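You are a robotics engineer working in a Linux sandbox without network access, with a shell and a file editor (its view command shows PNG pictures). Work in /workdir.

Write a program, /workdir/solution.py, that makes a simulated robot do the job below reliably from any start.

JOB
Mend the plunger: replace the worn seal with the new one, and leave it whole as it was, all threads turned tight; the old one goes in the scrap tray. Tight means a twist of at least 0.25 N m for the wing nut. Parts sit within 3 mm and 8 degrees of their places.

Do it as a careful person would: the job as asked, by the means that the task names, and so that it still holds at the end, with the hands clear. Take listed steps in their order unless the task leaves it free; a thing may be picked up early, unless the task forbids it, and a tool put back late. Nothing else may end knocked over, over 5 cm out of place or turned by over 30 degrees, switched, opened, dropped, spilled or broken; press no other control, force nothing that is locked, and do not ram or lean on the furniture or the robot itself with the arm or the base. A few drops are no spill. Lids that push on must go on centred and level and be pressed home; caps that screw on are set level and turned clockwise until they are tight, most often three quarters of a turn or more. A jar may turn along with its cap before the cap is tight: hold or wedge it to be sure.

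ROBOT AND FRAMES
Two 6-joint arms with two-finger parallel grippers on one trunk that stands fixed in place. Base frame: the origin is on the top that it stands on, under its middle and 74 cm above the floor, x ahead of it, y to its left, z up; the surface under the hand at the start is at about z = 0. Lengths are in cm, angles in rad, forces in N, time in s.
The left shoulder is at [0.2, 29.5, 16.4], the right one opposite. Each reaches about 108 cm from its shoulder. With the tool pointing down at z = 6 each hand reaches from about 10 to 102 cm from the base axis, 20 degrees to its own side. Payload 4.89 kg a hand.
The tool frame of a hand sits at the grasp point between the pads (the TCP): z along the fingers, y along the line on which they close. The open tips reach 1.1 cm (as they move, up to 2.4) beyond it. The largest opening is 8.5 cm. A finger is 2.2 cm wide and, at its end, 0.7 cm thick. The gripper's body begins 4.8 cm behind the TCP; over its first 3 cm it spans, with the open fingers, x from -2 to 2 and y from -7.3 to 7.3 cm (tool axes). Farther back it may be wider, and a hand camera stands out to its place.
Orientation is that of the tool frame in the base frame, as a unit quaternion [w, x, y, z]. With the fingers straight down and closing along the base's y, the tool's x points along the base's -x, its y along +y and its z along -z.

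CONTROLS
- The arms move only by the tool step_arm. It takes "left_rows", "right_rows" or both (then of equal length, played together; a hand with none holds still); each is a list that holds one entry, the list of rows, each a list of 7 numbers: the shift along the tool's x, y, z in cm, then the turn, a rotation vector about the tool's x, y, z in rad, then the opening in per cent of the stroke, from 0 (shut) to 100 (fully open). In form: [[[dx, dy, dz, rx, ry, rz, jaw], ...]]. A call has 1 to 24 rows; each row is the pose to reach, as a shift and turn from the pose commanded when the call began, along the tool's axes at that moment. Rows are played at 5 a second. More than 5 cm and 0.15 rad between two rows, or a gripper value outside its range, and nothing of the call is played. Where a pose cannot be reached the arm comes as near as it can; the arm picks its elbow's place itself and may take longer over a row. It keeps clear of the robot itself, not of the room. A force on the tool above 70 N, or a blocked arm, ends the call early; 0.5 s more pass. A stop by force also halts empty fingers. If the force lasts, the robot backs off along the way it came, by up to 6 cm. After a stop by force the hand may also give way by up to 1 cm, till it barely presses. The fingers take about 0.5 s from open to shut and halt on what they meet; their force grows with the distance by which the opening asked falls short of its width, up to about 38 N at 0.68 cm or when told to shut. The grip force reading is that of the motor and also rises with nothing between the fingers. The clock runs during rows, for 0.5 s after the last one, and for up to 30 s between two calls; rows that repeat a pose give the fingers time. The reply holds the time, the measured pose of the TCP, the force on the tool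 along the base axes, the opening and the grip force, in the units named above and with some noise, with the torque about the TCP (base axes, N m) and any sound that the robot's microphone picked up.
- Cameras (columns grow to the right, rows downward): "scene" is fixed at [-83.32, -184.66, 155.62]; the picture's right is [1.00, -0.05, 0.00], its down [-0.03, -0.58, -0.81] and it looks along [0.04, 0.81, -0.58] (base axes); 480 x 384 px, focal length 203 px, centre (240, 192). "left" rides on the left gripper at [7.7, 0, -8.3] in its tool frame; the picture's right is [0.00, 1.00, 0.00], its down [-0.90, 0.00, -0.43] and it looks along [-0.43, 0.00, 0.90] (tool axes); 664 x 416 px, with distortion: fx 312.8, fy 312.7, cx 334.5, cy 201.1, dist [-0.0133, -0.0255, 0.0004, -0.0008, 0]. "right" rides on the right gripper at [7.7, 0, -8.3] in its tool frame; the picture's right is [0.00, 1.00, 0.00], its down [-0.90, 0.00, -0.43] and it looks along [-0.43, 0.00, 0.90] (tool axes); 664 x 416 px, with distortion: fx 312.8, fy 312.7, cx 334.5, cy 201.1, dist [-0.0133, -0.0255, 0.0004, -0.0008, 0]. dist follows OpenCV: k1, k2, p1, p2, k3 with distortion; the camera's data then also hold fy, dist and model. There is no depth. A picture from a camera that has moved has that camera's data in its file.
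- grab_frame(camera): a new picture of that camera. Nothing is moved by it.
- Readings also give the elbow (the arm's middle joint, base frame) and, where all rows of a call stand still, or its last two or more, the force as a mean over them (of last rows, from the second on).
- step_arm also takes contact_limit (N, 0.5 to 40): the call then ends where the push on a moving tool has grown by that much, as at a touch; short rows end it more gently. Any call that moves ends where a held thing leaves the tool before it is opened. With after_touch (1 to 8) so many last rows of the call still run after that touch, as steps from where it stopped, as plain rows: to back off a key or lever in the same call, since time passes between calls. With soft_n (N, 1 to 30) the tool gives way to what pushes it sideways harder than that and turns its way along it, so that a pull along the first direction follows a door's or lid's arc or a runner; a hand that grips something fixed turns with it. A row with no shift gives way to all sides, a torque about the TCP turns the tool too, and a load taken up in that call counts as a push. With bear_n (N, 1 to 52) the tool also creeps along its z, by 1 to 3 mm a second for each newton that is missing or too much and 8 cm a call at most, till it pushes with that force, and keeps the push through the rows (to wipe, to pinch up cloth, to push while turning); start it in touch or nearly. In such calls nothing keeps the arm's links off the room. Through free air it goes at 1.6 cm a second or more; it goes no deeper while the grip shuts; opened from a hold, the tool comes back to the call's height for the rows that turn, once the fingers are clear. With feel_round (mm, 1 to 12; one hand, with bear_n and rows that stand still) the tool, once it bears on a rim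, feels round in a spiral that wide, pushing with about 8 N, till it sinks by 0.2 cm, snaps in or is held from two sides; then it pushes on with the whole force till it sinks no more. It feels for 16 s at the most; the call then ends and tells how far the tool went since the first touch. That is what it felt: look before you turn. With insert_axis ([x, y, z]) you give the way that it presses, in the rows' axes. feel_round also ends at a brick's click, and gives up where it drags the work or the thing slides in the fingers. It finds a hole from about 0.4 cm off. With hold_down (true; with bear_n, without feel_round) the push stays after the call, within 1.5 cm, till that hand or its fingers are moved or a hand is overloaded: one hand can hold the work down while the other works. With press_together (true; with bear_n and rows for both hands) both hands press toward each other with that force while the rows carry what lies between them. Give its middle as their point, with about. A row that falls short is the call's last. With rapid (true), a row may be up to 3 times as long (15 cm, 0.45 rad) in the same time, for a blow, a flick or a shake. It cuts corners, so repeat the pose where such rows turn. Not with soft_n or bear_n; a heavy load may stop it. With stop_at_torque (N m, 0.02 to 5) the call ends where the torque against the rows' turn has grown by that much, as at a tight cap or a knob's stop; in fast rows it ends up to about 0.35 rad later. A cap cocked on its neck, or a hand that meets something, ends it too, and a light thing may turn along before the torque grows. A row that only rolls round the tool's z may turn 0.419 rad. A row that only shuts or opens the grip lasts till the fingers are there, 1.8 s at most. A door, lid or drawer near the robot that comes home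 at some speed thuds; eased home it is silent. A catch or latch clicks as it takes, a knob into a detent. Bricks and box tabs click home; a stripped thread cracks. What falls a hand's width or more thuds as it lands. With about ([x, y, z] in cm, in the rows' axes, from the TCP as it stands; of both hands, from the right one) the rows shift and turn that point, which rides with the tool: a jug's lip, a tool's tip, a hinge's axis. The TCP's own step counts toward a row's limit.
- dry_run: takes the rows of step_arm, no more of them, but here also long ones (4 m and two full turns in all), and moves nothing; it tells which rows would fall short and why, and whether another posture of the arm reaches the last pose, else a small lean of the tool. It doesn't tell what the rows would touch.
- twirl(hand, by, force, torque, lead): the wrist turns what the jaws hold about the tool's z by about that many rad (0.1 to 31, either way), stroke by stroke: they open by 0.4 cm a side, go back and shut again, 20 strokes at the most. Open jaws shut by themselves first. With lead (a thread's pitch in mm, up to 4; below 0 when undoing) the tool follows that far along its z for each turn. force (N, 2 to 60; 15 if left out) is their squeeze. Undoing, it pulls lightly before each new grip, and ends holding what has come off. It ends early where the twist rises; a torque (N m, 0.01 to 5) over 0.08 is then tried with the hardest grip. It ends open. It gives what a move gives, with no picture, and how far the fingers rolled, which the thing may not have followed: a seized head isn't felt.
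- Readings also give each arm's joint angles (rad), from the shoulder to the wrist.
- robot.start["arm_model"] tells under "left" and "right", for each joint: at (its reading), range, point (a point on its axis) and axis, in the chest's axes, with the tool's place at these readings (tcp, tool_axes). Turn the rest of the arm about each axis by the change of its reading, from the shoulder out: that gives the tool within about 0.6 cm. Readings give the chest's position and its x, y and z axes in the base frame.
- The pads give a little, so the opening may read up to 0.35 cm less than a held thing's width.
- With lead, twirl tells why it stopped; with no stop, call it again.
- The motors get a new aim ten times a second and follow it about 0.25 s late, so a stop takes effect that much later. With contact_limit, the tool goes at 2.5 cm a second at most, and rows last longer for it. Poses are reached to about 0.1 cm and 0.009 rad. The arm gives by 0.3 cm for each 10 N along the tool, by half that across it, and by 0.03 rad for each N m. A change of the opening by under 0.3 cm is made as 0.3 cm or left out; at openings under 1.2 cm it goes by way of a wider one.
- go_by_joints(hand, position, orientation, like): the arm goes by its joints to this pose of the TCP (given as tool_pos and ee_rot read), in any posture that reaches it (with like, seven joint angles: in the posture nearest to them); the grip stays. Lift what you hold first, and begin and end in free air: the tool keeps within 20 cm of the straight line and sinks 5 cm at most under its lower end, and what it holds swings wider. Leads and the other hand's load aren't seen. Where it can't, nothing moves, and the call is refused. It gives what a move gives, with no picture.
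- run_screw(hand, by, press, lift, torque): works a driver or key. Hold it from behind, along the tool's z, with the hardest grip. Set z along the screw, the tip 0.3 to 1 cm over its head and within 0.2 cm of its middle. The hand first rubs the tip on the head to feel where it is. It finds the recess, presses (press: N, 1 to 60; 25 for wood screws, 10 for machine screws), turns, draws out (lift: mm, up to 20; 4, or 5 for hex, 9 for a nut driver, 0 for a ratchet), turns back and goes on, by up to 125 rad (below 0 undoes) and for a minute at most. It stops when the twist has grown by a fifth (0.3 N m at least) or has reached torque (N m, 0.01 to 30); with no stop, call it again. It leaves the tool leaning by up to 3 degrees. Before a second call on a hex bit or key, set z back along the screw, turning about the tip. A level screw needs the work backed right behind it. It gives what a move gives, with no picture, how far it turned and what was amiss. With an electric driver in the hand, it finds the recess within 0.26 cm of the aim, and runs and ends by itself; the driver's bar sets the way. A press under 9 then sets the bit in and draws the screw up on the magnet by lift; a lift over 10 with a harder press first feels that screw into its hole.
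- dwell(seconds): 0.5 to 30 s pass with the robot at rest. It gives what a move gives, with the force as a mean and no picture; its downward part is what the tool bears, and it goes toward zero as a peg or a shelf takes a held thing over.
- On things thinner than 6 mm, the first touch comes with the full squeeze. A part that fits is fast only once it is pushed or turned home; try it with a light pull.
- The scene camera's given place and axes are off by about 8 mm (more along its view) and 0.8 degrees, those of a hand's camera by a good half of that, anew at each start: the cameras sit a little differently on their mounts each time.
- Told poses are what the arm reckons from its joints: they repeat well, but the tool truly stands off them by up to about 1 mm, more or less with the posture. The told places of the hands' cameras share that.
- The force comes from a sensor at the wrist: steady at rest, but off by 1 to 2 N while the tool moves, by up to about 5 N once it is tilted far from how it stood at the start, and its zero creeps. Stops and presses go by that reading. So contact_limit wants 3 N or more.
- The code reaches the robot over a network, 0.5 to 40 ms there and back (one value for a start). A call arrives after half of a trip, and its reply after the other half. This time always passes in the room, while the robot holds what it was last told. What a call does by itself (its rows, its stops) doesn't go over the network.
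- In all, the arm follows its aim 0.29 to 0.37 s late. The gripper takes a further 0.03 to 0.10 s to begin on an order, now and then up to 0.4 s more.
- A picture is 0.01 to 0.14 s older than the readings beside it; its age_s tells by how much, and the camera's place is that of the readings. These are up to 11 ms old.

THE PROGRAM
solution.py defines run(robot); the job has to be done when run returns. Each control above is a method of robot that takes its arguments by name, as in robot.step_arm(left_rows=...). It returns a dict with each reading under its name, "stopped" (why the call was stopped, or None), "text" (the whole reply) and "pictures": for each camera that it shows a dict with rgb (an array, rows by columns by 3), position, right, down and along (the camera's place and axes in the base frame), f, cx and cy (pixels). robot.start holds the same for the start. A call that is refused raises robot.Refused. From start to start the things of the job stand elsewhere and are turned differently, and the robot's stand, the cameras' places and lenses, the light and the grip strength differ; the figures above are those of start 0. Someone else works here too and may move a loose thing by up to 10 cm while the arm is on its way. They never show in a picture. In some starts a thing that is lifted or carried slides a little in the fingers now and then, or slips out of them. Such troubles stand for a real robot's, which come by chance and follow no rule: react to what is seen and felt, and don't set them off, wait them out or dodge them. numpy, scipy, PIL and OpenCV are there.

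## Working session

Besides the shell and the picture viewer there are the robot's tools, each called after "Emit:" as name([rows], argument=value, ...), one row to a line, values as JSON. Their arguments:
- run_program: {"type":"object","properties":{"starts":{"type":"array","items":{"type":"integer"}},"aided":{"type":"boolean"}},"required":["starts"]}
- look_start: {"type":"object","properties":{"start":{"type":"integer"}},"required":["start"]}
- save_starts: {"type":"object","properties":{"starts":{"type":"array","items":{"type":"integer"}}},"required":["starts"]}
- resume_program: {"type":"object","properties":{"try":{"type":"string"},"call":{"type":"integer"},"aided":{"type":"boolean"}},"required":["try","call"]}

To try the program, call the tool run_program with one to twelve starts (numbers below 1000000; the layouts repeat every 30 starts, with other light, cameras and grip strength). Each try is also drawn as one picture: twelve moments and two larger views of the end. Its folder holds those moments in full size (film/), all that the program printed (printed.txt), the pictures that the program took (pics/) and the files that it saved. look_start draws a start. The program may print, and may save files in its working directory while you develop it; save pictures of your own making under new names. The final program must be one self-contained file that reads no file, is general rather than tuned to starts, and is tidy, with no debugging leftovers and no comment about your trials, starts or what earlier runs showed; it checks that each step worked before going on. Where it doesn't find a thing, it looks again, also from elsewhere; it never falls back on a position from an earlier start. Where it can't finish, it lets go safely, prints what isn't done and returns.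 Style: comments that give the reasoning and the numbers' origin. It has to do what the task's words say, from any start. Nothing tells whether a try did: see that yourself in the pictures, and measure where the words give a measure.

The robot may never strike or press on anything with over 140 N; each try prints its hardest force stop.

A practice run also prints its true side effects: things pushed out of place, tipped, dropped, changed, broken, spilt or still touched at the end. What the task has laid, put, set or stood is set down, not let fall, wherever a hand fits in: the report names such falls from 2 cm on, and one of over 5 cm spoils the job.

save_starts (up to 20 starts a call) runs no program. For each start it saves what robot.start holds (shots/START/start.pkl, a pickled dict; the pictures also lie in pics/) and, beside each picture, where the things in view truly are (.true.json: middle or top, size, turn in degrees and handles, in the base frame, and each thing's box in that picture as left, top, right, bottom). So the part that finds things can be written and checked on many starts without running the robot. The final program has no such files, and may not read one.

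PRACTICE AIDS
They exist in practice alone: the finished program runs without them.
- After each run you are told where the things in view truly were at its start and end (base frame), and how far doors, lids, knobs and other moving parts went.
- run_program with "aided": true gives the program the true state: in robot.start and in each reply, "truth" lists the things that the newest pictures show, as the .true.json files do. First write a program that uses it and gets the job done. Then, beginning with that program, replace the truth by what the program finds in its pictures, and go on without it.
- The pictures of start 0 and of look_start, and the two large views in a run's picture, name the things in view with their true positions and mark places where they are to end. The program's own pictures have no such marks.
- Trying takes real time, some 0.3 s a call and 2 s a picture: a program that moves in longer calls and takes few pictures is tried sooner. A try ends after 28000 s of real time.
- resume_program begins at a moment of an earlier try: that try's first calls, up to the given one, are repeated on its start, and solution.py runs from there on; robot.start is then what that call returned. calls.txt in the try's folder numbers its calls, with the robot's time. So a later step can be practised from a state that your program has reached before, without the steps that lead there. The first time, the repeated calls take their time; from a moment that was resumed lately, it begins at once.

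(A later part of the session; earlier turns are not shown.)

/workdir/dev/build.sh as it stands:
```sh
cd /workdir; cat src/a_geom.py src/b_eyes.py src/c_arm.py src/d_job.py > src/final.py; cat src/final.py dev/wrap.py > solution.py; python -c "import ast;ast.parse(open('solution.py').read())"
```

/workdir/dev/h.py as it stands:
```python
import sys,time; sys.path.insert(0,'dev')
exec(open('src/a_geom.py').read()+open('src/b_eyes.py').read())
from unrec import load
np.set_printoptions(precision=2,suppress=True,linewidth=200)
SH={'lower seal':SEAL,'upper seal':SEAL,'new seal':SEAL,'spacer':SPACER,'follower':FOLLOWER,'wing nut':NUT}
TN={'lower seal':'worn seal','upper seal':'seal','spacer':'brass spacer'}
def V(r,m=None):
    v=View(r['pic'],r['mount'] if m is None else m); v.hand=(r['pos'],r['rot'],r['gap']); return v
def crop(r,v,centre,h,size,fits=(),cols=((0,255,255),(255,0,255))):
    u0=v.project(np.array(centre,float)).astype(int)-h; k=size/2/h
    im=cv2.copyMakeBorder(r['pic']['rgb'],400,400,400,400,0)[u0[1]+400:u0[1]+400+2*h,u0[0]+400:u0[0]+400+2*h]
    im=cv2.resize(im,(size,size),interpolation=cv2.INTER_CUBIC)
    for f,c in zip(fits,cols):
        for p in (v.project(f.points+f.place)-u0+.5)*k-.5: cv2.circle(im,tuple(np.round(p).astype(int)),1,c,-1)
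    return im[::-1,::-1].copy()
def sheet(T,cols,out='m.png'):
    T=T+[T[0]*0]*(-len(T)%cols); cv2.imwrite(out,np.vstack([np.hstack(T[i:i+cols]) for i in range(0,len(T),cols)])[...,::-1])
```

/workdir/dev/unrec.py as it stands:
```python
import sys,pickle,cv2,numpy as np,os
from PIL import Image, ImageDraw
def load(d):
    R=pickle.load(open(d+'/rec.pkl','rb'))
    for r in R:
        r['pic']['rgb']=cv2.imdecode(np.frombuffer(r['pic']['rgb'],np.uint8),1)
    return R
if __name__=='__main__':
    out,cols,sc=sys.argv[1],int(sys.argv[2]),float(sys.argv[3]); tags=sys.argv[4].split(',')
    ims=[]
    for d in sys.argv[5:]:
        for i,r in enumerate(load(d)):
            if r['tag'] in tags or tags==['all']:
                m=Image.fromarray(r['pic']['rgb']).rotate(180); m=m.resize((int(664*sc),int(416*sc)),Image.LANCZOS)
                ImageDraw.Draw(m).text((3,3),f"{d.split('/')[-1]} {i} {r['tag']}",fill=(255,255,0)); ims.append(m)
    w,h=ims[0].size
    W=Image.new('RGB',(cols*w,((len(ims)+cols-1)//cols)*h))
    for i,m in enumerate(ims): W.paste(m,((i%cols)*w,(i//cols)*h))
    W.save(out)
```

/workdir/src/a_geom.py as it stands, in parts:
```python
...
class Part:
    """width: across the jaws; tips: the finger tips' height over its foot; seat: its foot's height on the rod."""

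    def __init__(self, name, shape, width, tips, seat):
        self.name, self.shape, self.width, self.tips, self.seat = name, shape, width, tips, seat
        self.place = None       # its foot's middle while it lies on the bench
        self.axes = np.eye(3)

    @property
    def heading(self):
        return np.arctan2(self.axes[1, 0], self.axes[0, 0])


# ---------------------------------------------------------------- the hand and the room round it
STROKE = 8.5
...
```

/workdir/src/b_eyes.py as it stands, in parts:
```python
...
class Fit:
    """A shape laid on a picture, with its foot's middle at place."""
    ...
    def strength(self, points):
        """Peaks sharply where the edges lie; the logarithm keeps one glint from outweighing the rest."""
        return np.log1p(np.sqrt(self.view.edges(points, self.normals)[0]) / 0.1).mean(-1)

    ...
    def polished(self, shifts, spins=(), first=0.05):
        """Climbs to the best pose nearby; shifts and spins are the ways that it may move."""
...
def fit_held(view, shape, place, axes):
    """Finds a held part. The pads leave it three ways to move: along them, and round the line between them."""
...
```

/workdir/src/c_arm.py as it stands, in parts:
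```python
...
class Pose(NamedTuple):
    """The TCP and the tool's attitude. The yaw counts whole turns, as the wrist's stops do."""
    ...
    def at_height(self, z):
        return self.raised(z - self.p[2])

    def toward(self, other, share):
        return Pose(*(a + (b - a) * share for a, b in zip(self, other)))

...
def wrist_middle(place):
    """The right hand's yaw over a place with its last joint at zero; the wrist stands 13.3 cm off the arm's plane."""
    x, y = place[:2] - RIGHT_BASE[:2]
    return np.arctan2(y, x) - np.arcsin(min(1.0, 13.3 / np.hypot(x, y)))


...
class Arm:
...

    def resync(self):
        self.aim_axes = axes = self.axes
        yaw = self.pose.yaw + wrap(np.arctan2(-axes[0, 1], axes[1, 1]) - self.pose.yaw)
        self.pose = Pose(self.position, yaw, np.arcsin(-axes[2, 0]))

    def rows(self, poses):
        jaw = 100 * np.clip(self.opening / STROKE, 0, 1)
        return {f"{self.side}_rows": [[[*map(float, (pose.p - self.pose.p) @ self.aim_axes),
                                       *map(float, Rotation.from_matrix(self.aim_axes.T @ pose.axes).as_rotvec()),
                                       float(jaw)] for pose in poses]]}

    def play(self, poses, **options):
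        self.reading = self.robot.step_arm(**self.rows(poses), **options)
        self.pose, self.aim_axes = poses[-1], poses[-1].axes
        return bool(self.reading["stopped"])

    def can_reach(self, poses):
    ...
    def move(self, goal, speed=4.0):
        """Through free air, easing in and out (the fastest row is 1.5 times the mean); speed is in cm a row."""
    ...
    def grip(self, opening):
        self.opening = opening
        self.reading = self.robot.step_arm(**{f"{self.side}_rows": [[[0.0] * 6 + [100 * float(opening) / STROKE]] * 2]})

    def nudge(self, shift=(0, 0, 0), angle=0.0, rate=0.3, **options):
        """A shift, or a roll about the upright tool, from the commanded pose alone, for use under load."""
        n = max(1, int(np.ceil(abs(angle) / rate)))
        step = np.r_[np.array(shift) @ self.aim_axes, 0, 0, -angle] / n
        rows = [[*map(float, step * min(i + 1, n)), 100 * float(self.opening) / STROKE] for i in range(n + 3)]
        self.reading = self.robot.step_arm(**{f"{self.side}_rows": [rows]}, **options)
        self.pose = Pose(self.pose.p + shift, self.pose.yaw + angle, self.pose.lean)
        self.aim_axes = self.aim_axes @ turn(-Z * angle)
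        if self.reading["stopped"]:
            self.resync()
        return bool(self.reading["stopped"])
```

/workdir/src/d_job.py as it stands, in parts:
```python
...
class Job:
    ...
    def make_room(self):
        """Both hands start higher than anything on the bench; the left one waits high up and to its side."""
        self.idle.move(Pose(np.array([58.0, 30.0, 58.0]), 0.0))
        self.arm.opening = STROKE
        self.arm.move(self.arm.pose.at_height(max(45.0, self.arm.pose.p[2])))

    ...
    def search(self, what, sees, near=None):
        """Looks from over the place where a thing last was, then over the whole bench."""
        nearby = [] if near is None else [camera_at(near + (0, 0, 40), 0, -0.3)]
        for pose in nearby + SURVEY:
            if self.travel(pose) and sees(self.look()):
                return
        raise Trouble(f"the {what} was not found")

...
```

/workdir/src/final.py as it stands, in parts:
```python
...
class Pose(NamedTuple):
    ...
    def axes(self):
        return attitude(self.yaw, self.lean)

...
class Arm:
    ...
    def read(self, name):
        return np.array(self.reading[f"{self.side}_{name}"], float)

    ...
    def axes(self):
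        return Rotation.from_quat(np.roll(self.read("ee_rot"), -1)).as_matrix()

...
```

```bash
cd /workdir && ls -ld --time-style=full-iso runs/016* runs/017* runs/015* | awk '{print $7,$9}'; ls -l --time-style=full-iso runs/017_start9 runs/017_start4 | awk '{print $7,$9}'; tail -c 900 runs/012_start3/printed.txt; cat data/017_start4/log.txt | cut -c1-200 | grep -v dry | head -50; grep -A8 -B3 '^17[0-9] ' runs/017_start4/calls_dev.txt | tail -12 | cut -c1-160
```

```text
19:32:03.399213333 runs/015_start16
19:32:03.195213327 runs/015_start17
19:32:02.927213318 runs/015_start18
19:31:21.443212036 runs/015_start21
19:31:43.631212722 runs/015_start22
19:32:05.651213403 runs/015_start23
19:31:21.839212048 runs/015_start24
19:31:44.811212758 runs/015_start25
19:31:21.059212024 runs/015_start26
19:31:44.075212736 runs/015_start27
19:31:20.739212014 runs/015_start28
19:31:42.763212695 runs/015_start29
20:19:11.471300774 runs/016_start0
20:21:34.611305200 runs/017_start1
20:21:45.407305533 runs/017_start14
20:21:31.287305097 runs/017_start28
20:21:33.307305159 runs/017_start3
20:26:11.143313750 runs/017_start4
20:42:39.011344293 runs/017_start9
 
 
00:00:00.000000000 calls.txt
20:25:46.800702597 calls_dev.txt
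20:26:11.123313749 film
00:00:00.000000000 film.png
20:25:47.407313016 log.txt
20:25:47.366258875 pics
20:25:46.800702597 printed.txt
20:25:47.411002328 rec.pkl
20:20:42.829646910 solution.py
 
 
 
00:00:00.000000000 calls.txt
20:42:08.667983612 calls_dev.txt
20:42:38.975344292 film
00:00:00.000000000 film.png
20:42:09.223343372 log.txt
20:42:09.180728464 pics
20:42:08.667983612 printed.txt
20:42:09.231343373 rec.pkl
20:20:56.451013974 solution.py
p_z': [0.0, 1.6]}, {'name': 'brass spacer', 'centre': [30.0, -12.0, 8.0], 'size': [4.1, 4.1, 2.8], 'yaw': -89.0, 'tilt': 0, 'foot_top_z': [6.6, 9.4]}, {'name': 'seal', 'centre': [30.0, -12.1, 10.2], 'size': [5.2, 5.2, 1.6], 'yaw': -90.0, 'tilt': 0, 'foot_top_z': [9.4, 11.0]}, {'name': 'follower', 'centre': [30.0, -12.0, 11.1], 'size': [4.1, 4.1, 2.6], 'yaw': -90.0, 'tilt': 0, 'foot_top_z': [9.8, 12.4]}, {'name': 'wing nut', 'centre': [30.0, -12.0, 14.2], 'size': [5.6, 2.3, 2.8], 'yaw': 70.0, 'tilt': 0, 'foot_top_z': [12.8, 15.6]}, {'name': 'worn seal', 'centre': [27.3, 11.5, 1.2], 'size': [5.2, 5.2, 1.6], 'yaw': -90.0, 'tilt': 0, 'foot_top_z': [0.4, 2.0]}, {'name': 'scrap tray', 'top': [27.3, 11.5, 0.4], 'size': [12.6, 9.6], 'yaw': -97.0}, {'name': 'leaflet', 'centre': [51.2, -20.0, 13.3], 'size': [42.0, 19.3, 26.5], 'yaw': -100.0, 'tilt': 0, 'foot_top_z': [0.0, 26.5]}], 'pictures': {}}
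[2 5] survey 
[6 12] calibrate 
[23 41]   mount [ 0.05 -0.52 -0.64 -0.11  0.26  0.26] rod [14.92 -1.92  0.  ] worn lower seal wings 89
[23 41]   see new seal True [ 20.61 -27.04   0.  ] pic 6 err [-0.09 -0.04] tilt 0
[23 41] undo_nut 
[97 196] lay_down 
[100 201]   approach (array([ 22.5 , -15.  ,   2.65]), np.float64(0.79), np.float64(-0.0))
[101 201]   hold wing nut pic 7 slid [0. 0. 0.] tilt 0.2 | err [-0.03  0.05  0.02] true tilt 1 
[101 201] set_down 
[103 207]   stop: row 8 touch; the commanded pose now lies on the row's line,  [22.41, -15.0, 2.69] [-0.7, 0.6, -0.5] gap 2.24
[105 210] take_off follower
[108 214]   approach (array([14.92, -1.92, 13.97]), np.float64(1.05), 0.0)
[114 226] lay_down 
[136 226]   approach None
[139 233]   approach (array([20.99, 10.49,  3.85]), np.float64(0.52), np.float64(-0.0))
[140 233]   hold follower pic 9 slid [-0.07  0.    0.59] tilt 1.8 | err [-0.11  0.04  0.13] true tilt 0 SLIP
[140 233] set_down 
[142 238]   stop: row 11 touch; the commanded pose now lies on the row's line, [20.87, 10.37, 4.34] [-0.3, -0.2, -1.3] gap 2.96
[144 241] take_off upper seal
[147 246]   approach (array([14.92, -1.92, 12.22]), np.float64(1.05), 0.0)
[153 256]   stop: row 8 touch; the commanded pose now lies on the row's line,  [14.91, -1.89, 14.15] [-0.9, 0.1, -0.9] gap 5.12
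[153 256] FAIL Traceback (most recent call last):
  File "solution.py", line 1282, in run
    try: _run(Spy(robot)); log('END')
         ~~~~^^^^^^^^^^^^
  File "solution.py", line 1195, in run
    Job(robot).run()
    ~~~~~~~~~~~~~~^^
  File "solution.py", line 1178, in run
    self.take_off(part)
    ~~~~~~~~~~~~~^^^^^^
  File "solution.py", line 1231, in g
    out = f(s, *a, **k)
  File "solution.py", line 1006, in take_off
    self.draw_off()
    ~~~~~~~~~~~~~^^
  File "solution.py", line 1010, in draw_off
    raise Trouble(f"the {self.held.name} sticks on the rod")
<run_path>.Trouble: the upper seal sticks on the rod

[154 256] {'new seal': {'name': 'new seal', 'centre': [20.7, -27.0, 0.8], 'size': [5.2, 5.2, 1.6], 'yaw': -176.0, 'tilt': 0, 'foot_top_z': [0.0, 1.6]}, 'brass spacer': {'name': 'brass spacer', 'centre
```

```bash
cd /workdir && cat > dev/t9.py <<'EOF'
exec(open('dev/h.py').read())
def toolpose(f):
    tcp,ax,_=f.view.hand; A=ax.T@f.axes
    c=(f.place+f.axes[:,2]*f.shape.height/2-tcp)@ax
    return np.r_[c,np.degrees(np.arctan2(-A[0,2],-A[2,2]))]
for d in sys.argv[1:]:
    R=load(d)
    for i,r in enumerate(R):
        if r['held']:
            v=V(r); tcp,ax=r['pos'],r['rot']; S=SH[r['held']]
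            if r['tag']=='ref' or i<8: hold=r['hold']
            t0=time.time()
            f=fit_held(v,S,tcp+ax@hold[0],ax@hold[1]); t1=time.time()-t0
            x,y,z=ax.T
            g=Fit(v,S,tcp+ax@hold[0],ax@hold[1]).polished([x,y,z],[y,-z] if S.wing else [y])
            t=[t for t in r['truth'] if t['name']==TN.get(r['held'],r['held'])][0]
            tp=np.r_[(t['centre']-tcp)@ax,t['tilt']]
            print(i,r['tag'][:8].ljust(8),r['held'].ljust(11),'true',tp,'glob',toolpose(f)-tp,'%.2f %.2f'%(f.match,f.strength(f.place+f.points)),'loc',toolpose(g)-tp,'%.2f %.2f'%(g.match,g.strength(g.place+g.points)),'%.1fs'%t1)
EOF
python dev/t9.py data/017_start9 data/017_start4
```

```text
6 lay_down wing nut    true [-0.03 -0.    1.3   0.  ] glob [-0.16 -0.    0.5  -6.53] 0.35 0.78 loc [-0.15 -0.01  0.49 -6.59] 0.35 0.78 0.1s
7 ref      follower    true [-0.13 -0.04  2.5   0.  ] glob [ 0.07 -0.    0.14  0.75] 0.71 0.90 loc [ 0.09 -0.01  0.09  3.25] 0.69 0.90 0.1s
8 lay_down follower    true [-0.09  0.02  2.54  0.  ] glob [-0.09 -0.07  0.14  1.82] 0.86 0.85 loc [-0.08 -0.07  0.13  1.82] 0.86 0.85 0.1s
9 ref      upper seal  true [-0.09 -0.01  1.65  0.  ] glob [ 0.06 -0.03 -0.22 -5.84] 0.55 0.76 loc [-0.05 -0.04  0.21 -2.51] 0.52 0.74 0.2s
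10 lay_down upper seal  true [-0.1   0.02  1.68  0.  ] glob [-0.14 -0.04  0.28 -3.33] 0.71 0.74 loc [-0.15 -0.04  0.29 -3.4 ] 0.71 0.74 0.2s
11 ref      spacer      true [-0.07 -0.02  2.33  0.  ] glob [ 0.19  0.02 -0.03  0.49] 0.63 0.92 loc [ 0.19  0.02 -0.05  0.49] 0.63 0.92 0.1s
12 lay_down spacer      true [-0.02  0.02  2.34  0.  ] glob [-0.08 -0.03  0.15 -0.76] 0.79 1.04 loc [-0.09 -0.02  0.15  0.31] 0.79 1.04 0.1s
13 ref      lower seal  true [-0.11  0.    1.83  0.  ] glob [-0.05 -0.02  0.3  -2.73] 0.51 0.70 loc [-0.04 -0.02  0.29 -2.62] 0.51 0.70 0.2s
14 scrap    lower seal  true [-0.1  -0.05  1.85  0.  ] glob [-0.22  0.    0.44 -4.7 ] 0.62 0.78 loc [-0.23  0.    0.44 -4.77] 0.62 0.78 0.2s
16 ref      new seal    true [-0.1   0.02  1.8   0.  ] glob [ 0.04  0.05 -0.02 -0.  ] 0.72 0.69 loc [ 0.04  0.05 -0.02 -0.  ] 0.72 0.69 0.2s
17 put_on   new seal    true [-0.11 -0.02  1.77  0.  ] glob [-0.02 -0.01  0.23 -2.44] 0.67 0.74 loc [-0.03 -0.01  0.25 -2.69] 0.66 0.74 0.2s
21 ref      spacer      true [-0.06  0.05  2.33  0.  ] glob [-0.   -0.07  0.17 -1.44] 0.78 0.93 loc [ 0.   -0.07  0.17 -1.26] 0.78 0.93 0.1s
22 put_on   spacer      true [-0.03  0.05  2.3   0.  ] glob [-0.06 -0.06  0.26 -1.26] 0.79 1.11 loc [-0.07 -0.06  0.27 -1.26] 0.79 1.11 0.1s
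24 ref      upper seal  true [-0.11  0.01  1.63  0.  ] glob [ 0.04 -0.03  0.17 -1.93] 0.69 0.65 loc [ 0.06 -0.03  0.14 -1.65] 0.69 0.65 0.2s
25 put_on   upper seal  true [-0.06 -0.03  1.58  1.  ] glob [-0.12 -0.01  0.36 -4.01] 0.66 0.76 loc [-0.08 -0.    0.31 -3.36] 0.65 0.75 0.2s
27 ref      follower    true [ 0.03 -0.03  2.43  0.  ] glob [-0.08 -0.02  0.18  1.21] 0.86 0.94 loc [-0.09 -0.02  0.19  1.21] 0.86 0.94 0.1s
28 put_on   follower    true [-0.03  0.    2.48  1.  ] glob [-0.02 -0.03  0.21  0.74] 0.86 0.96 loc [-0.02 -0.03  0.2   0.74] 0.86 0.96 0.1s
31 ref      wing nut    true [-0.04 -0.04  1.25  0.  ] glob [-0.22  0.02  0.46 -4.33] 0.65 0.97 loc [-0.18  0.02  0.41 -4.22] 0.64 0.97 0.1s
32 do_up_nu wing nut    true [-0.1  -0.03  1.25  0.  ] glob [-0.14  0.05  0.42 -4.87] 0.74 1.20 loc [ 0.03  0.04  0.15 -4.22] 0.73 1.18 0.1s
33 lay_down wing nut    true [-0.08 -0.03  1.25  6.  ] glob [ -0.24   0.     0.56 -10.51] 0.67 1.16 loc [ -0.18   0.     0.47 -10.22] 0.68 1.16 0.2s
35 ref      wing nut    true [ 0.02 -0.01  1.27  0.  ] glob [-0.27 -0.04  0.5  -4.25] 0.60 0.95 loc [-0.24 -0.04  0.47 -4.15] 0.60 0.95 0.1s
36 do_up_nu wing nut    true [-0.08 -0.03  1.2   0.  ] glob [-0.19  0.11  0.54 -5.15] 0.73 1.19 loc [-0.12  0.1   0.43 -4.86] 0.73 1.18 0.1s
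37 lay_down wing nut    true [-0.03 -0.04  1.26  6.  ] glob [-0.21  0.    0.43 -9.43] 0.69 1.13 loc [-0.21 -0.    0.44 -9.61] 0.69 1.13 0.1s
39 ref      wing nut    true [-0.06  0.01  1.2   0.  ] glob [-0.2  -0.03  0.49 -3.57] 0.62 0.95 loc [-0.17 -0.03  0.46 -3.47] 0.62 0.95 0.1s
40 do_up_nu wing nut    true [-0.   -0.03  1.22  0.  ] glob [-0.11  0.09  0.31 -4.82] 0.73 1.21 loc [-0.03  0.09  0.21 -4.9 ] 0.73 1.20 0.1s
7 lay_down wing nut    true [ 0.03 -0.04  1.23  1.  ] glob [-0.38  0.12  0.55 -8.16] 0.29 0.80 loc [-0.37  0.11  0.53 -7.72] 0.29 0.80 0.2s
8 ref      follower    true [ 0.06 -0.01  2.55  0.  ] glob [1.31 0.06 0.88 7.41] 0.46 0.74 loc [-0.11  0.16 -0.01 -1.04] 0.76 0.89 0.1s
9 lay_down follower    true [-0.02 -0.04  3.01  0.  ] glob [-0.11  0.12  0.13  1.47] 0.82 0.83 loc [-0.09  0.12  0.11  1.29] 0.82 0.83 0.1s
10 ref      upper seal  true [-0.01 -0.01  1.64  0.  ] glob [-0.6  -0.02  0.67 -3.24] 0.48 0.64 loc [-0.27  0.1   0.25 -2.77] 0.52 0.68 0.2s
11          upper seal  true [ 0.1  -0.05  1.65  0.  ] glob [-0.6   0.05  0.6  -3.95] 0.56 0.72 loc [-0.38  0.11  0.35 -2.42] 0.58 0.73 0.2s
```

```bash
cd /workdir && cat lay.py | head -30; cat > dev/t10.py <<'EOF'
exec(open('dev/h.py').read())
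for k in range(30):
    R=load(f'data/c{k}'); T={}
    for r in R:
        for t in r['truth'] or []:
            if 'centre' in t: T[t['name']]=t
    print(k,'rod',T['wing nut']['centre'][:2],'new',T['new seal']['centre'][:2],'tray',T['scrap tray']['centre'][:2],T['scrap tray']['yaw'],'leaf',T['leaflet']['centre'][:2],T['leaflet']['yaw'],'worn',T['worn seal']['centre'][2],[n for n in T if n not in('wing nut','new seal','scrap tray','leaflet','worn seal','seal','follower','brass spacer')])
EOF
python dev/t10.py; grep -m3 dry data/017_start4/log.txt | cut -c1-250; python - <<'EOF'
import pickle
s=pickle.load(open('/workdir/shots/4/start.pkl','rb'))
print(s['arm_model']); print([k for k in s])
EOF
```

```text
import json,pickle,sys,os
for s in range(30):
    if not os.path.exists(f'shots/{s}/start.pkl'): continue
    d=pickle.load(open(f'shots/{s}/start.pkl','rb'))
    seen={}
    for c in ['scene','left','right']:
        for t in json.load(open(f'shots/{s}/pics/000_{c}.true.json'))['things']:
            k=(t['name'],'top' in t)
            seen[k]=t
    print(s,d['left_tool_pos'],d['right_tool_pos'],d['left_ee_rot'],d['right_ee_rot'], d['pictures']['scene']['position'])
    for k,t in seen.items():
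        print('    ',t['name'],t.get('centre',t.get('top')),t['size'],t['yaw'],t.get('foot_top_z'),{a:b for a,b in t.items() if a not in('name','centre','top','size','yaw','foot_top_z','box','tilt')})
0 rod [30.0, -12.0] new [26.3, -22.6] tray [21.5, 6.0] -77.0 leaf [53.4, -24.2] -78.0 worn 7.4 []
1 rod [30.0, -2.0] new [24.1, -16.7] tray [36.9, 31.3] -89.0 leaf [55.1, -26.4] -95.0 worn 7.4 []
2 rod [30.0, -12.0] new [16.7, -8.0] tray [30.8, 24.2] -115.0 leaf [53.6, -14.3] -109.0 worn 7.4 []
3 rod [30.0, -12.0] new [24.2, -31.6] tray [27.3, 11.5] -97.0 leaf [51.2, -20.0] -100.0 worn 7.4 []
4 rod [15.0, -2.0] new [20.7, -27.0] tray [5.8, 19.1] -60.0 leaf [41.9, -6.5] -83.0 worn 7.4 []
5 rod [30.0, -7.0] new [24.5, 5.2] tray [29.4, 29.9] -92.0 leaf [48.3, -6.7] -99.0 worn 7.4 []
6 rod [30.0, -2.0] new [24.3, -10.6] tray [23.9, 16.9] -80.0 leaf [53.0, -2.0] -96.0 worn 7.4 []
7 rod [25.0, -7.0] new [9.5, -16.4] tray [30.5, 18.9] -110.0 leaf [46.1, -28.6] -88.0 worn 7.4 []
8 rod [30.0, 3.0] new [20.4, -25.0] tray [32.0, 22.2] -53.0 leaf [55.5, -12.9] -98.0 worn 7.4 []
9 rod [25.0, -12.0] new [34.3, -9.8] tray [24.1, 16.8] -88.0 leaf [51.8, -12.9] -95.0 worn 7.4 []
10 rod [30.0, 3.0] new [26.3, -9.1] tray [38.5, 35.4] -90.0 leaf [52.3, -12.5] -70.0 worn 7.4 []
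11 rod [25.0, -7.0] new [34.5, -20.2] tray [18.4, 17.1] -126.0 leaf [53.8, -21.4] -87.0 worn 7.4 []
12 rod [30.0, -7.0] new [25.3, -27.9] tray [34.8, 14.3] -125.0 leaf [54.3, -23.2] -84.0 worn 7.4 []
13 rod [20.0, -7.0] new [19.7, -18.1] tray [13.5, 16.2] -126.0 leaf [46.1, -23.8] -93.0 worn 7.4 []
14 rod [30.0, -12.0] new [15.7, -28.2] tray [43.7, 18.4] -111.0 leaf [57.7, -22.0] -98.0 worn 7.4 []
15 rod [30.0, -2.0] new [23.3, -25.3] tray [38.9, 23.3] -68.0 leaf [54.9, -25.7] -72.0 worn 7.4 []
16 rod [30.0, -2.0] new [30.0, -20.9] tray [23.5, 21.4] -115.0 leaf [55.7, -12.0] -94.0 worn 7.4 []
17 rod [25.0, -7.0] new [26.8, -18.5] tray [40.7, 14.9] -108.0 leaf [51.6, -23.3] -99.0 worn 7.4 []
18 rod [30.0, 3.0] new [20.9, 2.3] tray [26.9, 38.5] -105.0 leaf [49.7, -4.1] -79.0 worn 7.4 []
19 rod [15.0, 3.0] new [13.0, -22.2] tray [6.0, 22.1] -68.0 leaf [39.0, -1.4] -100.0 worn 7.4 []
20 rod [20.0, -12.0] new [28.8, -5.5] tray [32.1, 12.3] -91.0 leaf [48.5, -30.8] -87.0 worn 7.4 []
21 rod [30.0, -12.0] new [21.1, -23.4] tray [43.1, 22.6] -88.0 leaf [48.4, -32.6] -94.0 worn 7.4 []
22 rod [25.0, 3.0] new [33.6, -15.6] tray [15.1, 22.0] -105.0 leaf [52.3, -7.5] -95.0 worn 7.4 []
23 rod [20.0, -12.0] new [7.5, -13.5] tray [29.2, -7.2] 96.0 leaf [48.7, -25.4] -93.0 worn 7.4 []
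24 rod [30.0, -12.0] new [22.0, -10.1] tray [43.1, 21.7] -81.0 leaf [49.9, -20.8] -84.0 worn 7.4 []
25 rod [25.0, -7.0] new [34.1, -4.8] tray [27.1, 11.9] -69.0 leaf [49.4, -32.0] -99.0 worn 7.4 []
26 rod [30.0, 3.0] new [36.8, 9.6] tray [34.2, 29.4] -53.0 leaf [56.9, -17.8] -97.0 worn 7.4 []
27 rod [25.0, -2.0] new [17.4, -11.5] tray [39.2, 16.1] -54.0 leaf [51.8, -20.4] -77.0 worn 7.4 []
28 rod [20.0, -2.0] new [10.1, -2.9] tray [21.2, 31.9] -98.0 leaf [44.1, -22.1] -72.0 worn 7.4 []
29 rod [30.0, 3.0] new [17.3, -10.2] tray [24.7, 21.8] -104.0 leaf [60.0, -9.0] -91.0 worn 7.4 []
[115 226]   dry: right hand would fall short: row 3, 4 (row 3: the arm would meet the other arm; short by 7.1 cm and 0.0 rad; another posture of the arm reaches the la
[116 226]   dry: right hand would fall short: row 3, 4 (row 3: the arm would meet the other arm; short by 7.1 cm and 0.087 rad; another posture of the arm reaches the 
[117 226]   dry: right hand would fall short: row 3, 4 (row 3: the arm would meet the other arm; short by 7.1 cm and 0.087 rad; another posture of the arm reaches the 
{'left': {'at': [0.51313, -0.09966, 0.00017, 1.4584, 1.35839, 1.57045, 0.51313], 'range': [[-2.96706, 2.96706], [-1.65806, 1.95477], [0.0, 0.0], [0.03491, 2.86234], [-1.15192, 4.76475], [-2.96706, 2.96706], [-3.05433, 3.05433]], 'point': [[6.0, 42.0, 0.0], [-0.77, 29.98, 0.0], [-0.77, 29.98, 0.0], [1.97, 43.46, 42.29], [35.36, 24.65, 50.54], [29.13, 13.59, 50.54], [37.84, 8.68, 40.54]], 'axis': [[0.0, 0.0, -1.0], [0.4908, 0.8713, 0.0], [0.0, 0.0, 0.0], [0.4908, 0.8713, 0.0], [-0.4908, -0.8713, 0.0], [0.8713, -0.4908, -0.0003], [0.0004, 0.0001, 1.0]], 'slides': [False, False, False, False, False, False, False], 'tcp': [37.83, 8.68, 26.34], 'tool_axes': [[-1.0, 0.0, 0.0004], [0.0, 1.0, -0.0001], [-0.0004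, -0.0001, -1.0]]}, 'right': {'at': [-0.23492, -0.00768, 0.0, 1.51861, 1.51198, 1.56992, -0.23387], 'range': [[-2.96706, 2.96706], [-1.65806, 1.95477], [0.0, 0.0], [0.03491, 2.86234], [-1.15192, 4.76475], [-2.96706, 2.96706], [-3.05433, 3.05433]], 'point': [[6.0, -42.0, 0.0], [9.21, -28.58, 0.0], [9.21, -28.58, 0.0], [5.84, -41.24, 42.5], [43.9, -50.35, 44.85], [46.86, -38.0, 44.85], [56.59, -40.32, 34.86]], 'axis': [[0.0, 0.0, 1.0], [0.2328, 0.9725, 0.0], [0.0, 0.0, 0.0], [0.2328, 0.9725, 0.0], [-0.2328, -0.9725, 0.0], [-0.9725, 0.2328, -0.0012], [0.0013, 0.0006, -1.0]], 'slides': [False, False, False, False, False, False, False], 'tcp': [56.61, -40.32, 20.66], 'tool_axes': [[-1.0, 0.001, -0.0013], [0.001, 1.0, 0.0006], [0.0013, 0.0006, -1.0]]}}
['stopped', 'text', 'time', 'left_tool_pos', 'left_ee_rot', 'left_contact_force', 'left_wrist_torque', 'left_finger_gap', 'left_finger_force', 'left_joint angles', 'left_elbow', 'right_tool_pos', 'right_ee_rot', 'right_contact_force', 'right_wrist_torque', 'right_finger_gap', 'right_finger_force', 'right_joint angles', 'right_elbow', 'chest position', 'chest axes', 'head pan, tilt', 'pictures', 'arm_model']
```

```bash
cd /workdir && python - <<'EOF'
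import re
s=open('src/c_arm.py').read()
old=s[s.index("    def rows(self, poses):"):s.index("    def play(")]
new='''    def rows(self, poses):
        """Past half a turn a rotation vector flips to the short way round; the rows must not."""
        rows, last = [], np.zeros(3)
        for pose in poses:
            vector = Rotation.from_matrix(self.aim_axes.T @ pose.axes).as_rotvec()
            long_way = vector * (1 - 2 * np.pi / max(np.linalg.norm(vector), 1e-6))
            last = min(vector, long_way, key=lambda v: np.linalg.norm(v - last))
            rows.append([*map(float, (pose.p - self.pose.p) @ self.aim_axes), *map(float, last), self.jaw])
        return {f"{self.side}_rows": [rows]}

'''
s=s.replace(old,new)
s=s.replace('''    def resync(self):''','''    @property
    def jaw(self):
        return float(100 * np.clip(self.opening / STROKE, 0, 1))

    def resync(self):''')
s=s.replace("[[[0.0] * 6 + [100 * float(opening) / STROKE]] * 2]","[[[0.0] * 6 + [self.jaw]] * 2]").replace("100 * float(self.opening) / STROKE]","self.jaw]")
open('src/c_arm.py','w').write(s)
EOF
cat > dev/e10.py <<'EOF'
def run(robot):
    j=Job(robot); j.make_room(); a=j.arm
    a.opening=6.2
    a.move(Pose(np.array([28.,-8,36]),0.8)); a.move(Pose(np.array([28.,-8,32]),0.8))
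    T=[(5.8,19.1),(6,22.1),(2,26),(13.5,16.2),(15.1,22),(12,28),(21.2,31.9),(26.9,38.5),(38.5,35.4),(20,42),(18.4,17.1),(23.5,21.4),(-3,18)]
    for P in [(58,30,58),(45,25,80),(24,12,82)]:
        try: j.idle.move(Pose(np.array(P,float),0.0))
        except Exception as e: print('idle',e)
        print('PARK',P,j.idle.position,j.idle.read('joint angles'),j.idle.read('elbow'))
        for t in T:
            p=np.array([*t,3.0]); m=wrist_middle(p); s=''
            for d in (-2.4,-1.6,-.8,0,.8,1.6,2.4):
                g=Pose(p,m+d)
                s+='o' if a.can_reach([g.at_height(32),g]) else '.'
            print(t,round(m,2),s)
EOF
cat src/a_geom.py src/b_eyes.py src/c_arm.py src/d_job.py dev/e10.py > solution.py
```

```text
(no output)
```

Emit:
run_program(starts=[4])

```text
start 4: the program ran to its end; ended at 26 s after 280 calls; force stops 0; side effects: none; picture: runs/018_start4/film.png
truly, at the start (base frame, cm): new seal middle [20.7, -27.0, 0.8], turned -176.0 degrees; brass spacer middle [15.0, -2.0, 8.4], turned -90.0 degrees; seal middle [15.0, -2.0, 10.6], turned -90.0 degrees; follower middle [15.0, -2.0, 11.5], turned -90.0 degrees; wing nut middle [15.0, -2.0, 14.2], turned -90.0 degrees; worn seal middle [15.0, -2.0, 7.4], turned -90.0 degrees; scrap tray top [5.8, 19.1, 0.4], turned -60.0 degrees; leaflet middle [41.9, -6.5, 13.3], turned -83.0 degrees
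truly, at the end (base frame, cm): new seal middle [20.7, -27.0, 0.8], turned -176.0 degrees; brass spacer middle [15.0, -2.0, 8.4], turned -90.0 degrees; seal middle [15.0, -2.0, 10.6], turned -90.0 degrees; follower middle [15.0, -2.0, 11.5], turned -90.0 degrees; wing nut middle [15.0, -2.0, 14.2], turned -90.0 degrees; worn seal middle [15.0, -2.0, 7.4], turned -90.0 degrees; scrap tray top [5.8, 19.1, 0.4], turned -60.0 degrees; leaflet middle [41.9, -6.5, 13.3], turned -83.0 degrees
PARK (58, 30, 58) [58.   30.02 58.04] [-0.028  0.272  0.     0.611  0.881  1.571 -0.028] [17.41 41.62 57.28]
(5.8, 19.1) 1.35 .......
(6, 22.1) 1.36 .......
(2, 26) 1.43 .......
(13.5, 16.2) 1.21 .......
(15.1, 22) 1.22 .......
(12, 28) 1.29 .......
(21.2, 31.9) 1.19 .......
(26.9, 38.5) 1.16 .......
(38.5, 35.4) 1.01 .......
(20, 42) 1.25 .......
(18.4, 17.1) 1.14 .......
(23.5, 21.4) 1.1 .......
(-3, 18) 1.5 .ooo.o.
idle the left arm did not get to [45. 25. 80.]
PARK (45, 25, 80) [53.97 28.46 64.59] [0.003 0.471 0.    0.024 0.499 1.573 0.003] [25.31 41.2  54.31]
(5.8, 19.1) 1.35 .......
(6, 22.1) 1.36 .......
(2, 26) 1.43 .......
(13.5, 16.2) 1.21 .......
(15.1, 22) 1.22 .......
(12, 28) 1.29 .......
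(21.2, 31.9) 1.19 .......
(26.9, 38.5) 1.16 .......
(38.5, 35.4) 1.01 .......
(20, 42) 1.25 .......
(18.4, 17.1) 1.14 .......
(23.5, 21.4) 1.1 .......
(-3, 18) 1.5 ...o...
idle the left arm did not get to [24. 12. 82.]
PARK (24, 12, 82) [51.53 27.29 65.74] [0.024 0.443 0.    0.021 0.471 1.564 0.026] [24.19 40.8  54.81]
(5.8, 19.1) 1.35 .......
(6, 22.1) 1.36 .......
(2, 26) 1.43 .......
(13.5, 16.2) 1.21 .......
(15.1, 22) 1.22 .......
(12, 28) 1.29 .......
(21.2, 31.9) 1.19 .......
(26.9, 38.5) 1.16 .......
(38.5, 35.4) 1.01 .......
(20, 42) 1.25 .......
(18.4, 17.1) 1.14 .......
(23.5, 21.4) 1.1 .......
(-3, 18) 1.5 .......
```

```bash
cd /workdir && cat > dev/e10.py <<'EOF'
import re
def run(robot):
    j=Job(robot); j.make_room(); a=j.arm
    a.opening=6.2
    a.move(Pose(np.array([28.,-8,36]),0.8)); a.move(Pose(np.array([28.,-8,22]),0.8))
    T=[(5.8,19.1),(6,22.1),(13.5,16.2),(15.1,22),(21.2,31.9),(26.9,38.5),(38.5,35.4),(18.4,17.1),(23.5,21.4)]
    for P in [(58,30,58),(60,55,55),(48,72,55),(36,80,55)]:
        try: j.idle.move(Pose(np.array(P,float),0.0))
        except Exception as e: print('idle',e)
        print('PARK',P,j.idle.position,j.idle.read('joint angles'),j.idle.read('elbow'))
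        for t in T:
            p=np.array([*t,3.0]); m=wrist_middle(p); s=''
            for d in (-1.6,0,1.6):
                g=Pose(p,m+d); legs=[a.pose.toward(g.at_height(16),k/3) for k in (1,2,3)]+[g]
                x=robot.dry_run(**a.rows(legs))['text']; q=re.search(r'\(row (\d): (.*?); short by (.*?) cm',x)
                s+=' | '+(q.group(1)+' '+q.group(2)[-14:]+' '+q.group(3) if q else 'ok')
            print(t,round(m,2),s)
EOF
cat src/a_geom.py src/b_eyes.py src/c_arm.py src/d_job.py dev/e10.py > solution.py
```

```text
(no output)
```

View /workdir/runs/018_start4/film.png

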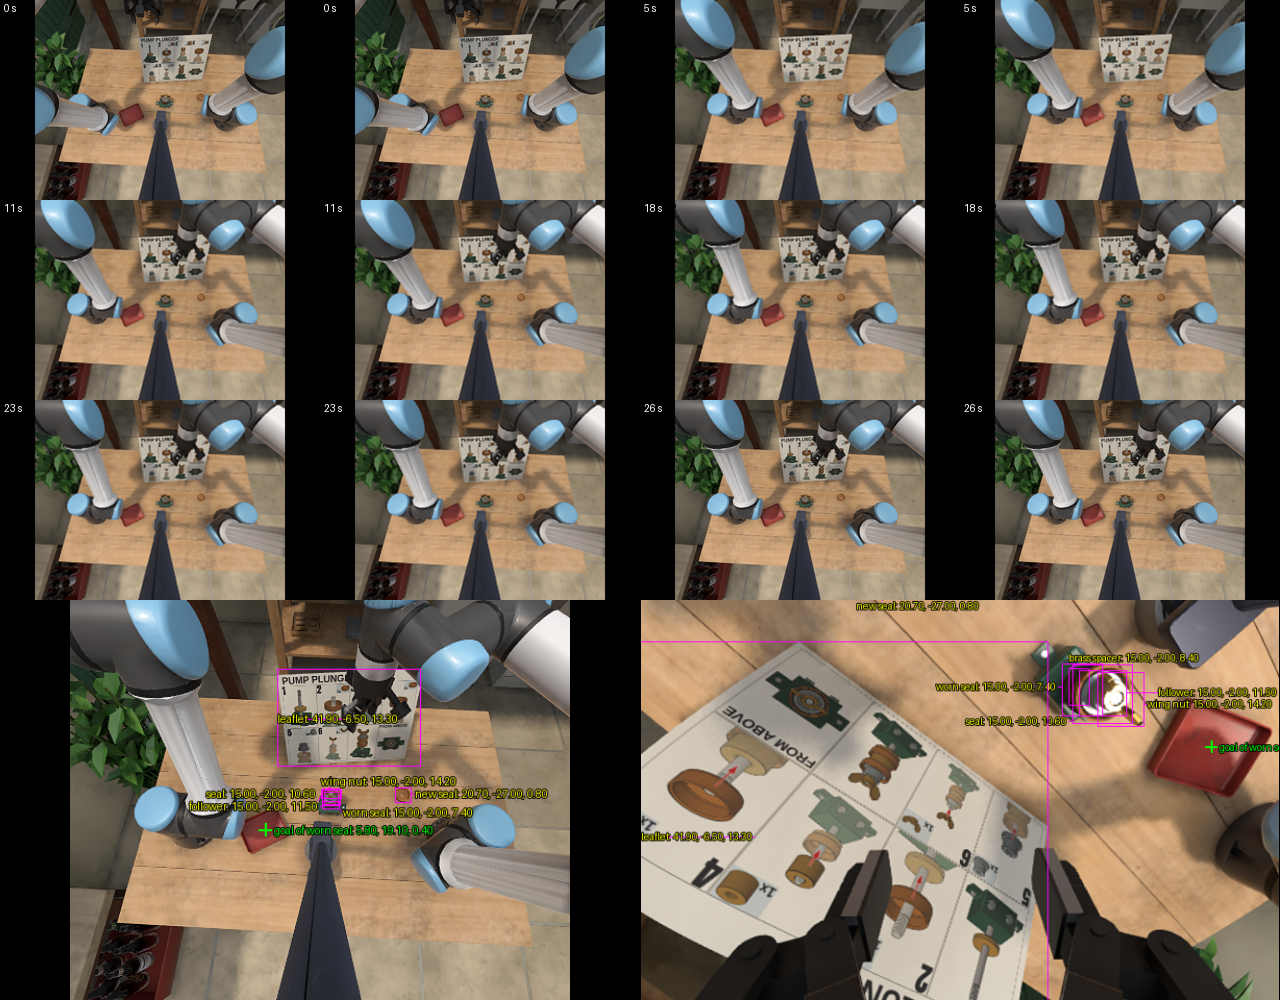

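Emit:
run_program(starts=[4], aided=true)

```text
start 4: the program ran to its end; ended at 26 s after 116 calls; force stops 0; side effects: none; picture: runs/019_start4/film.png
truly, at the start (base frame, cm): new seal middle [20.7, -27.0, 0.8], turned -176.0 degrees; brass spacer middle [15.0, -2.0, 8.4], turned -90.0 degrees; seal middle [15.0, -2.0, 10.6], turned -90.0 degrees; follower middle [15.0, -2.0, 11.5], turned -90.0 degrees; wing nut middle [15.0, -2.0, 14.2], turned -90.0 degrees; worn seal middle [15.0, -2.0, 7.4], turned -90.0 degrees; scrap tray top [5.8, 19.1, 0.4], turned -60.0 degrees; leaflet middle [41.9, -6.5, 13.3], turned -83.0 degrees
truly, at the end (base frame, cm): new seal middle [20.7, -27.0, 0.8], turned -176.0 degrees; brass spacer middle [15.0, -2.0, 8.4], turned -90.0 degrees; seal middle [15.0, -2.0, 10.6], turned -90.0 degrees; follower middle [15.0, -2.0, 11.5], turned -90.0 degrees; wing nut middle [15.0, -2.0, 14.2], turned -90.0 degrees; worn seal middle [15.0, -2.0, 7.4], turned -90.0 degrees; scrap tray top [5.8, 19.1, 0.4], turned -60.0 degrees; leaflet middle [41.9, -6.5, 13.3], turned -83.0 degrees; scrap tray middle [5.8, 19.1, 1.2], turned -60.0 degrees
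2.1) 1.36  | 3  the other arm 10.5 | 3  the other arm 7.7 | 3  the other arm 7.7
(13.5, 16.2) 1.21  | 4  the other arm 13.1 | 4  the other arm 11.7 | ok
(15.1, 22) 1.22  | 3  the other arm 4.9 | 3  the other arm 5.5 | 3  the other arm 3.7
(21.2, 31.9) 1.19  | 3  the other arm 11.4 | 3  the other arm 11.4 | 3  the other arm 11.4
(26.9, 38.5) 1.16  | 3  the other arm 1.6 | 3  the other arm 1.6 | 3  the other arm 1.6
(38.5, 35.4) 1.01  | ok | ok | ok
(18.4, 17.1) 1.14  | 3  the other arm 0.6 | ok | ok
(23.5, 21.4) 1.1  | 4  the other arm 11.2 | ok | ok
PARK (60, 55, 55) [60.07 55.03 55.06] [-0.48   0.274  0.     0.702  0.976  1.571 -0.48 ] [16.5  46.71 57.29]
(5.8, 19.1) 1.35  | 3  the other arm 4.2 | 4  the other arm 12.9 | 3  the other arm 4.1
(6, 22.1) 1.36  | 3  the other arm 8.6 | 3  the other arm 5.2 | 3  the other arm 8.1
(13.5, 16.2) 1.21  | 3  the other arm 1.3 | 4  the other arm 11.5 | 3  the other arm 1.1
(15.1, 22) 1.22  | 3  the other arm 6.8 | 3  the other arm 4.5 | 3  the other arm 4.5
(21.2, 31.9) 1.19  | 3  the other arm 11.1 | 3  the other arm 13.2 | 3  the other arm 10.4
(26.9, 38.5) 1.16  | 3  the other arm 14.8 | 3  the other arm 14.3 | 3  the other arm 13.0
(38.5, 35.4) 1.01  | ok | ok | ok
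(18.4, 17.1) 1.14  | 4  the other arm 11.0 | ok | ok
(23.5, 21.4) 1.1  | 3  the other arm 2.9 | 3  the other arm 2.2 | 4  the other arm 13.0
PARK (48, 72, 55) [47.96 72.   54.99] [-0.883  0.155  0.     0.855  1.011  1.571 -0.883] [10.7  46.59 58.4 ]
(5.8, 19.1) 1.35  | ok | ok | ok
(6, 22.1) 1.36  | ok | ok | ok
(13.5, 16.2) 1.21  | ok | ok | ok
(15.1, 22) 1.22  | 3  the other arm 4.0 | 3  the other arm 2.0 | 3  the other arm 3.5
(21.2, 31.9) 1.19  | 3  the other arm 12.1 | 3  the other arm 11.2 | 3  the other arm 10.2
(26.9, 38.5) 1.16  | 3  the other arm 13.9 | 2  the other arm 0.6 | 3  the other arm 13.0
(38.5, 35.4) 1.01  | ok | ok | ok
(18.4, 17.1) 1.14  | ok | ok | ok
(23.5, 21.4) 1.1  | 3  the other arm 0.8 | 3  the other arm 0.4 | ok
PARK (36, 80, 55) [36.   79.99 54.97] [-1.182  0.072  0.     0.951  1.023  1.571 -1.182] [ 7.8  44.6  58.81]
(5.8, 19.1) 1.35  | ok | ok | ok
(6, 22.1) 1.36  | ok | ok | ok
(13.5, 16.2) 1.21  | ok | ok | ok
(15.1, 22) 1.22  | ok | ok | ok
(21.2, 31.9) 1.19  | 3  the other arm 9.8 | 3  the other arm 7.4 | 3  the other arm 7.5
(26.9, 38.5) 1.16  | 3  the other arm 12.1 | 3  the other arm 14.0 | 3  the other arm 11.6
(38.5, 35.4) 1.01  | ok | ok | ok
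(18.4, 17.1) 1.14  | ok | ok | ok
(23.5, 21.4) 1.1  | ok | ok | ok
```

```bash
cd /workdir && python - <<'EOF'
from PIL import Image
ims=[Image.open(f'shots/{k}/pics/000_scene.png').resize((800,640),Image.LANCZOS) for k in (0,4,18,19)]
W=Image.new('RGB',(1600,1280))
for i,m in enumerate(ims): W.paste(m,((i%2)*800,(i//2)*640))
W.save('m.png')
EOF
```

```text
(no output)
```

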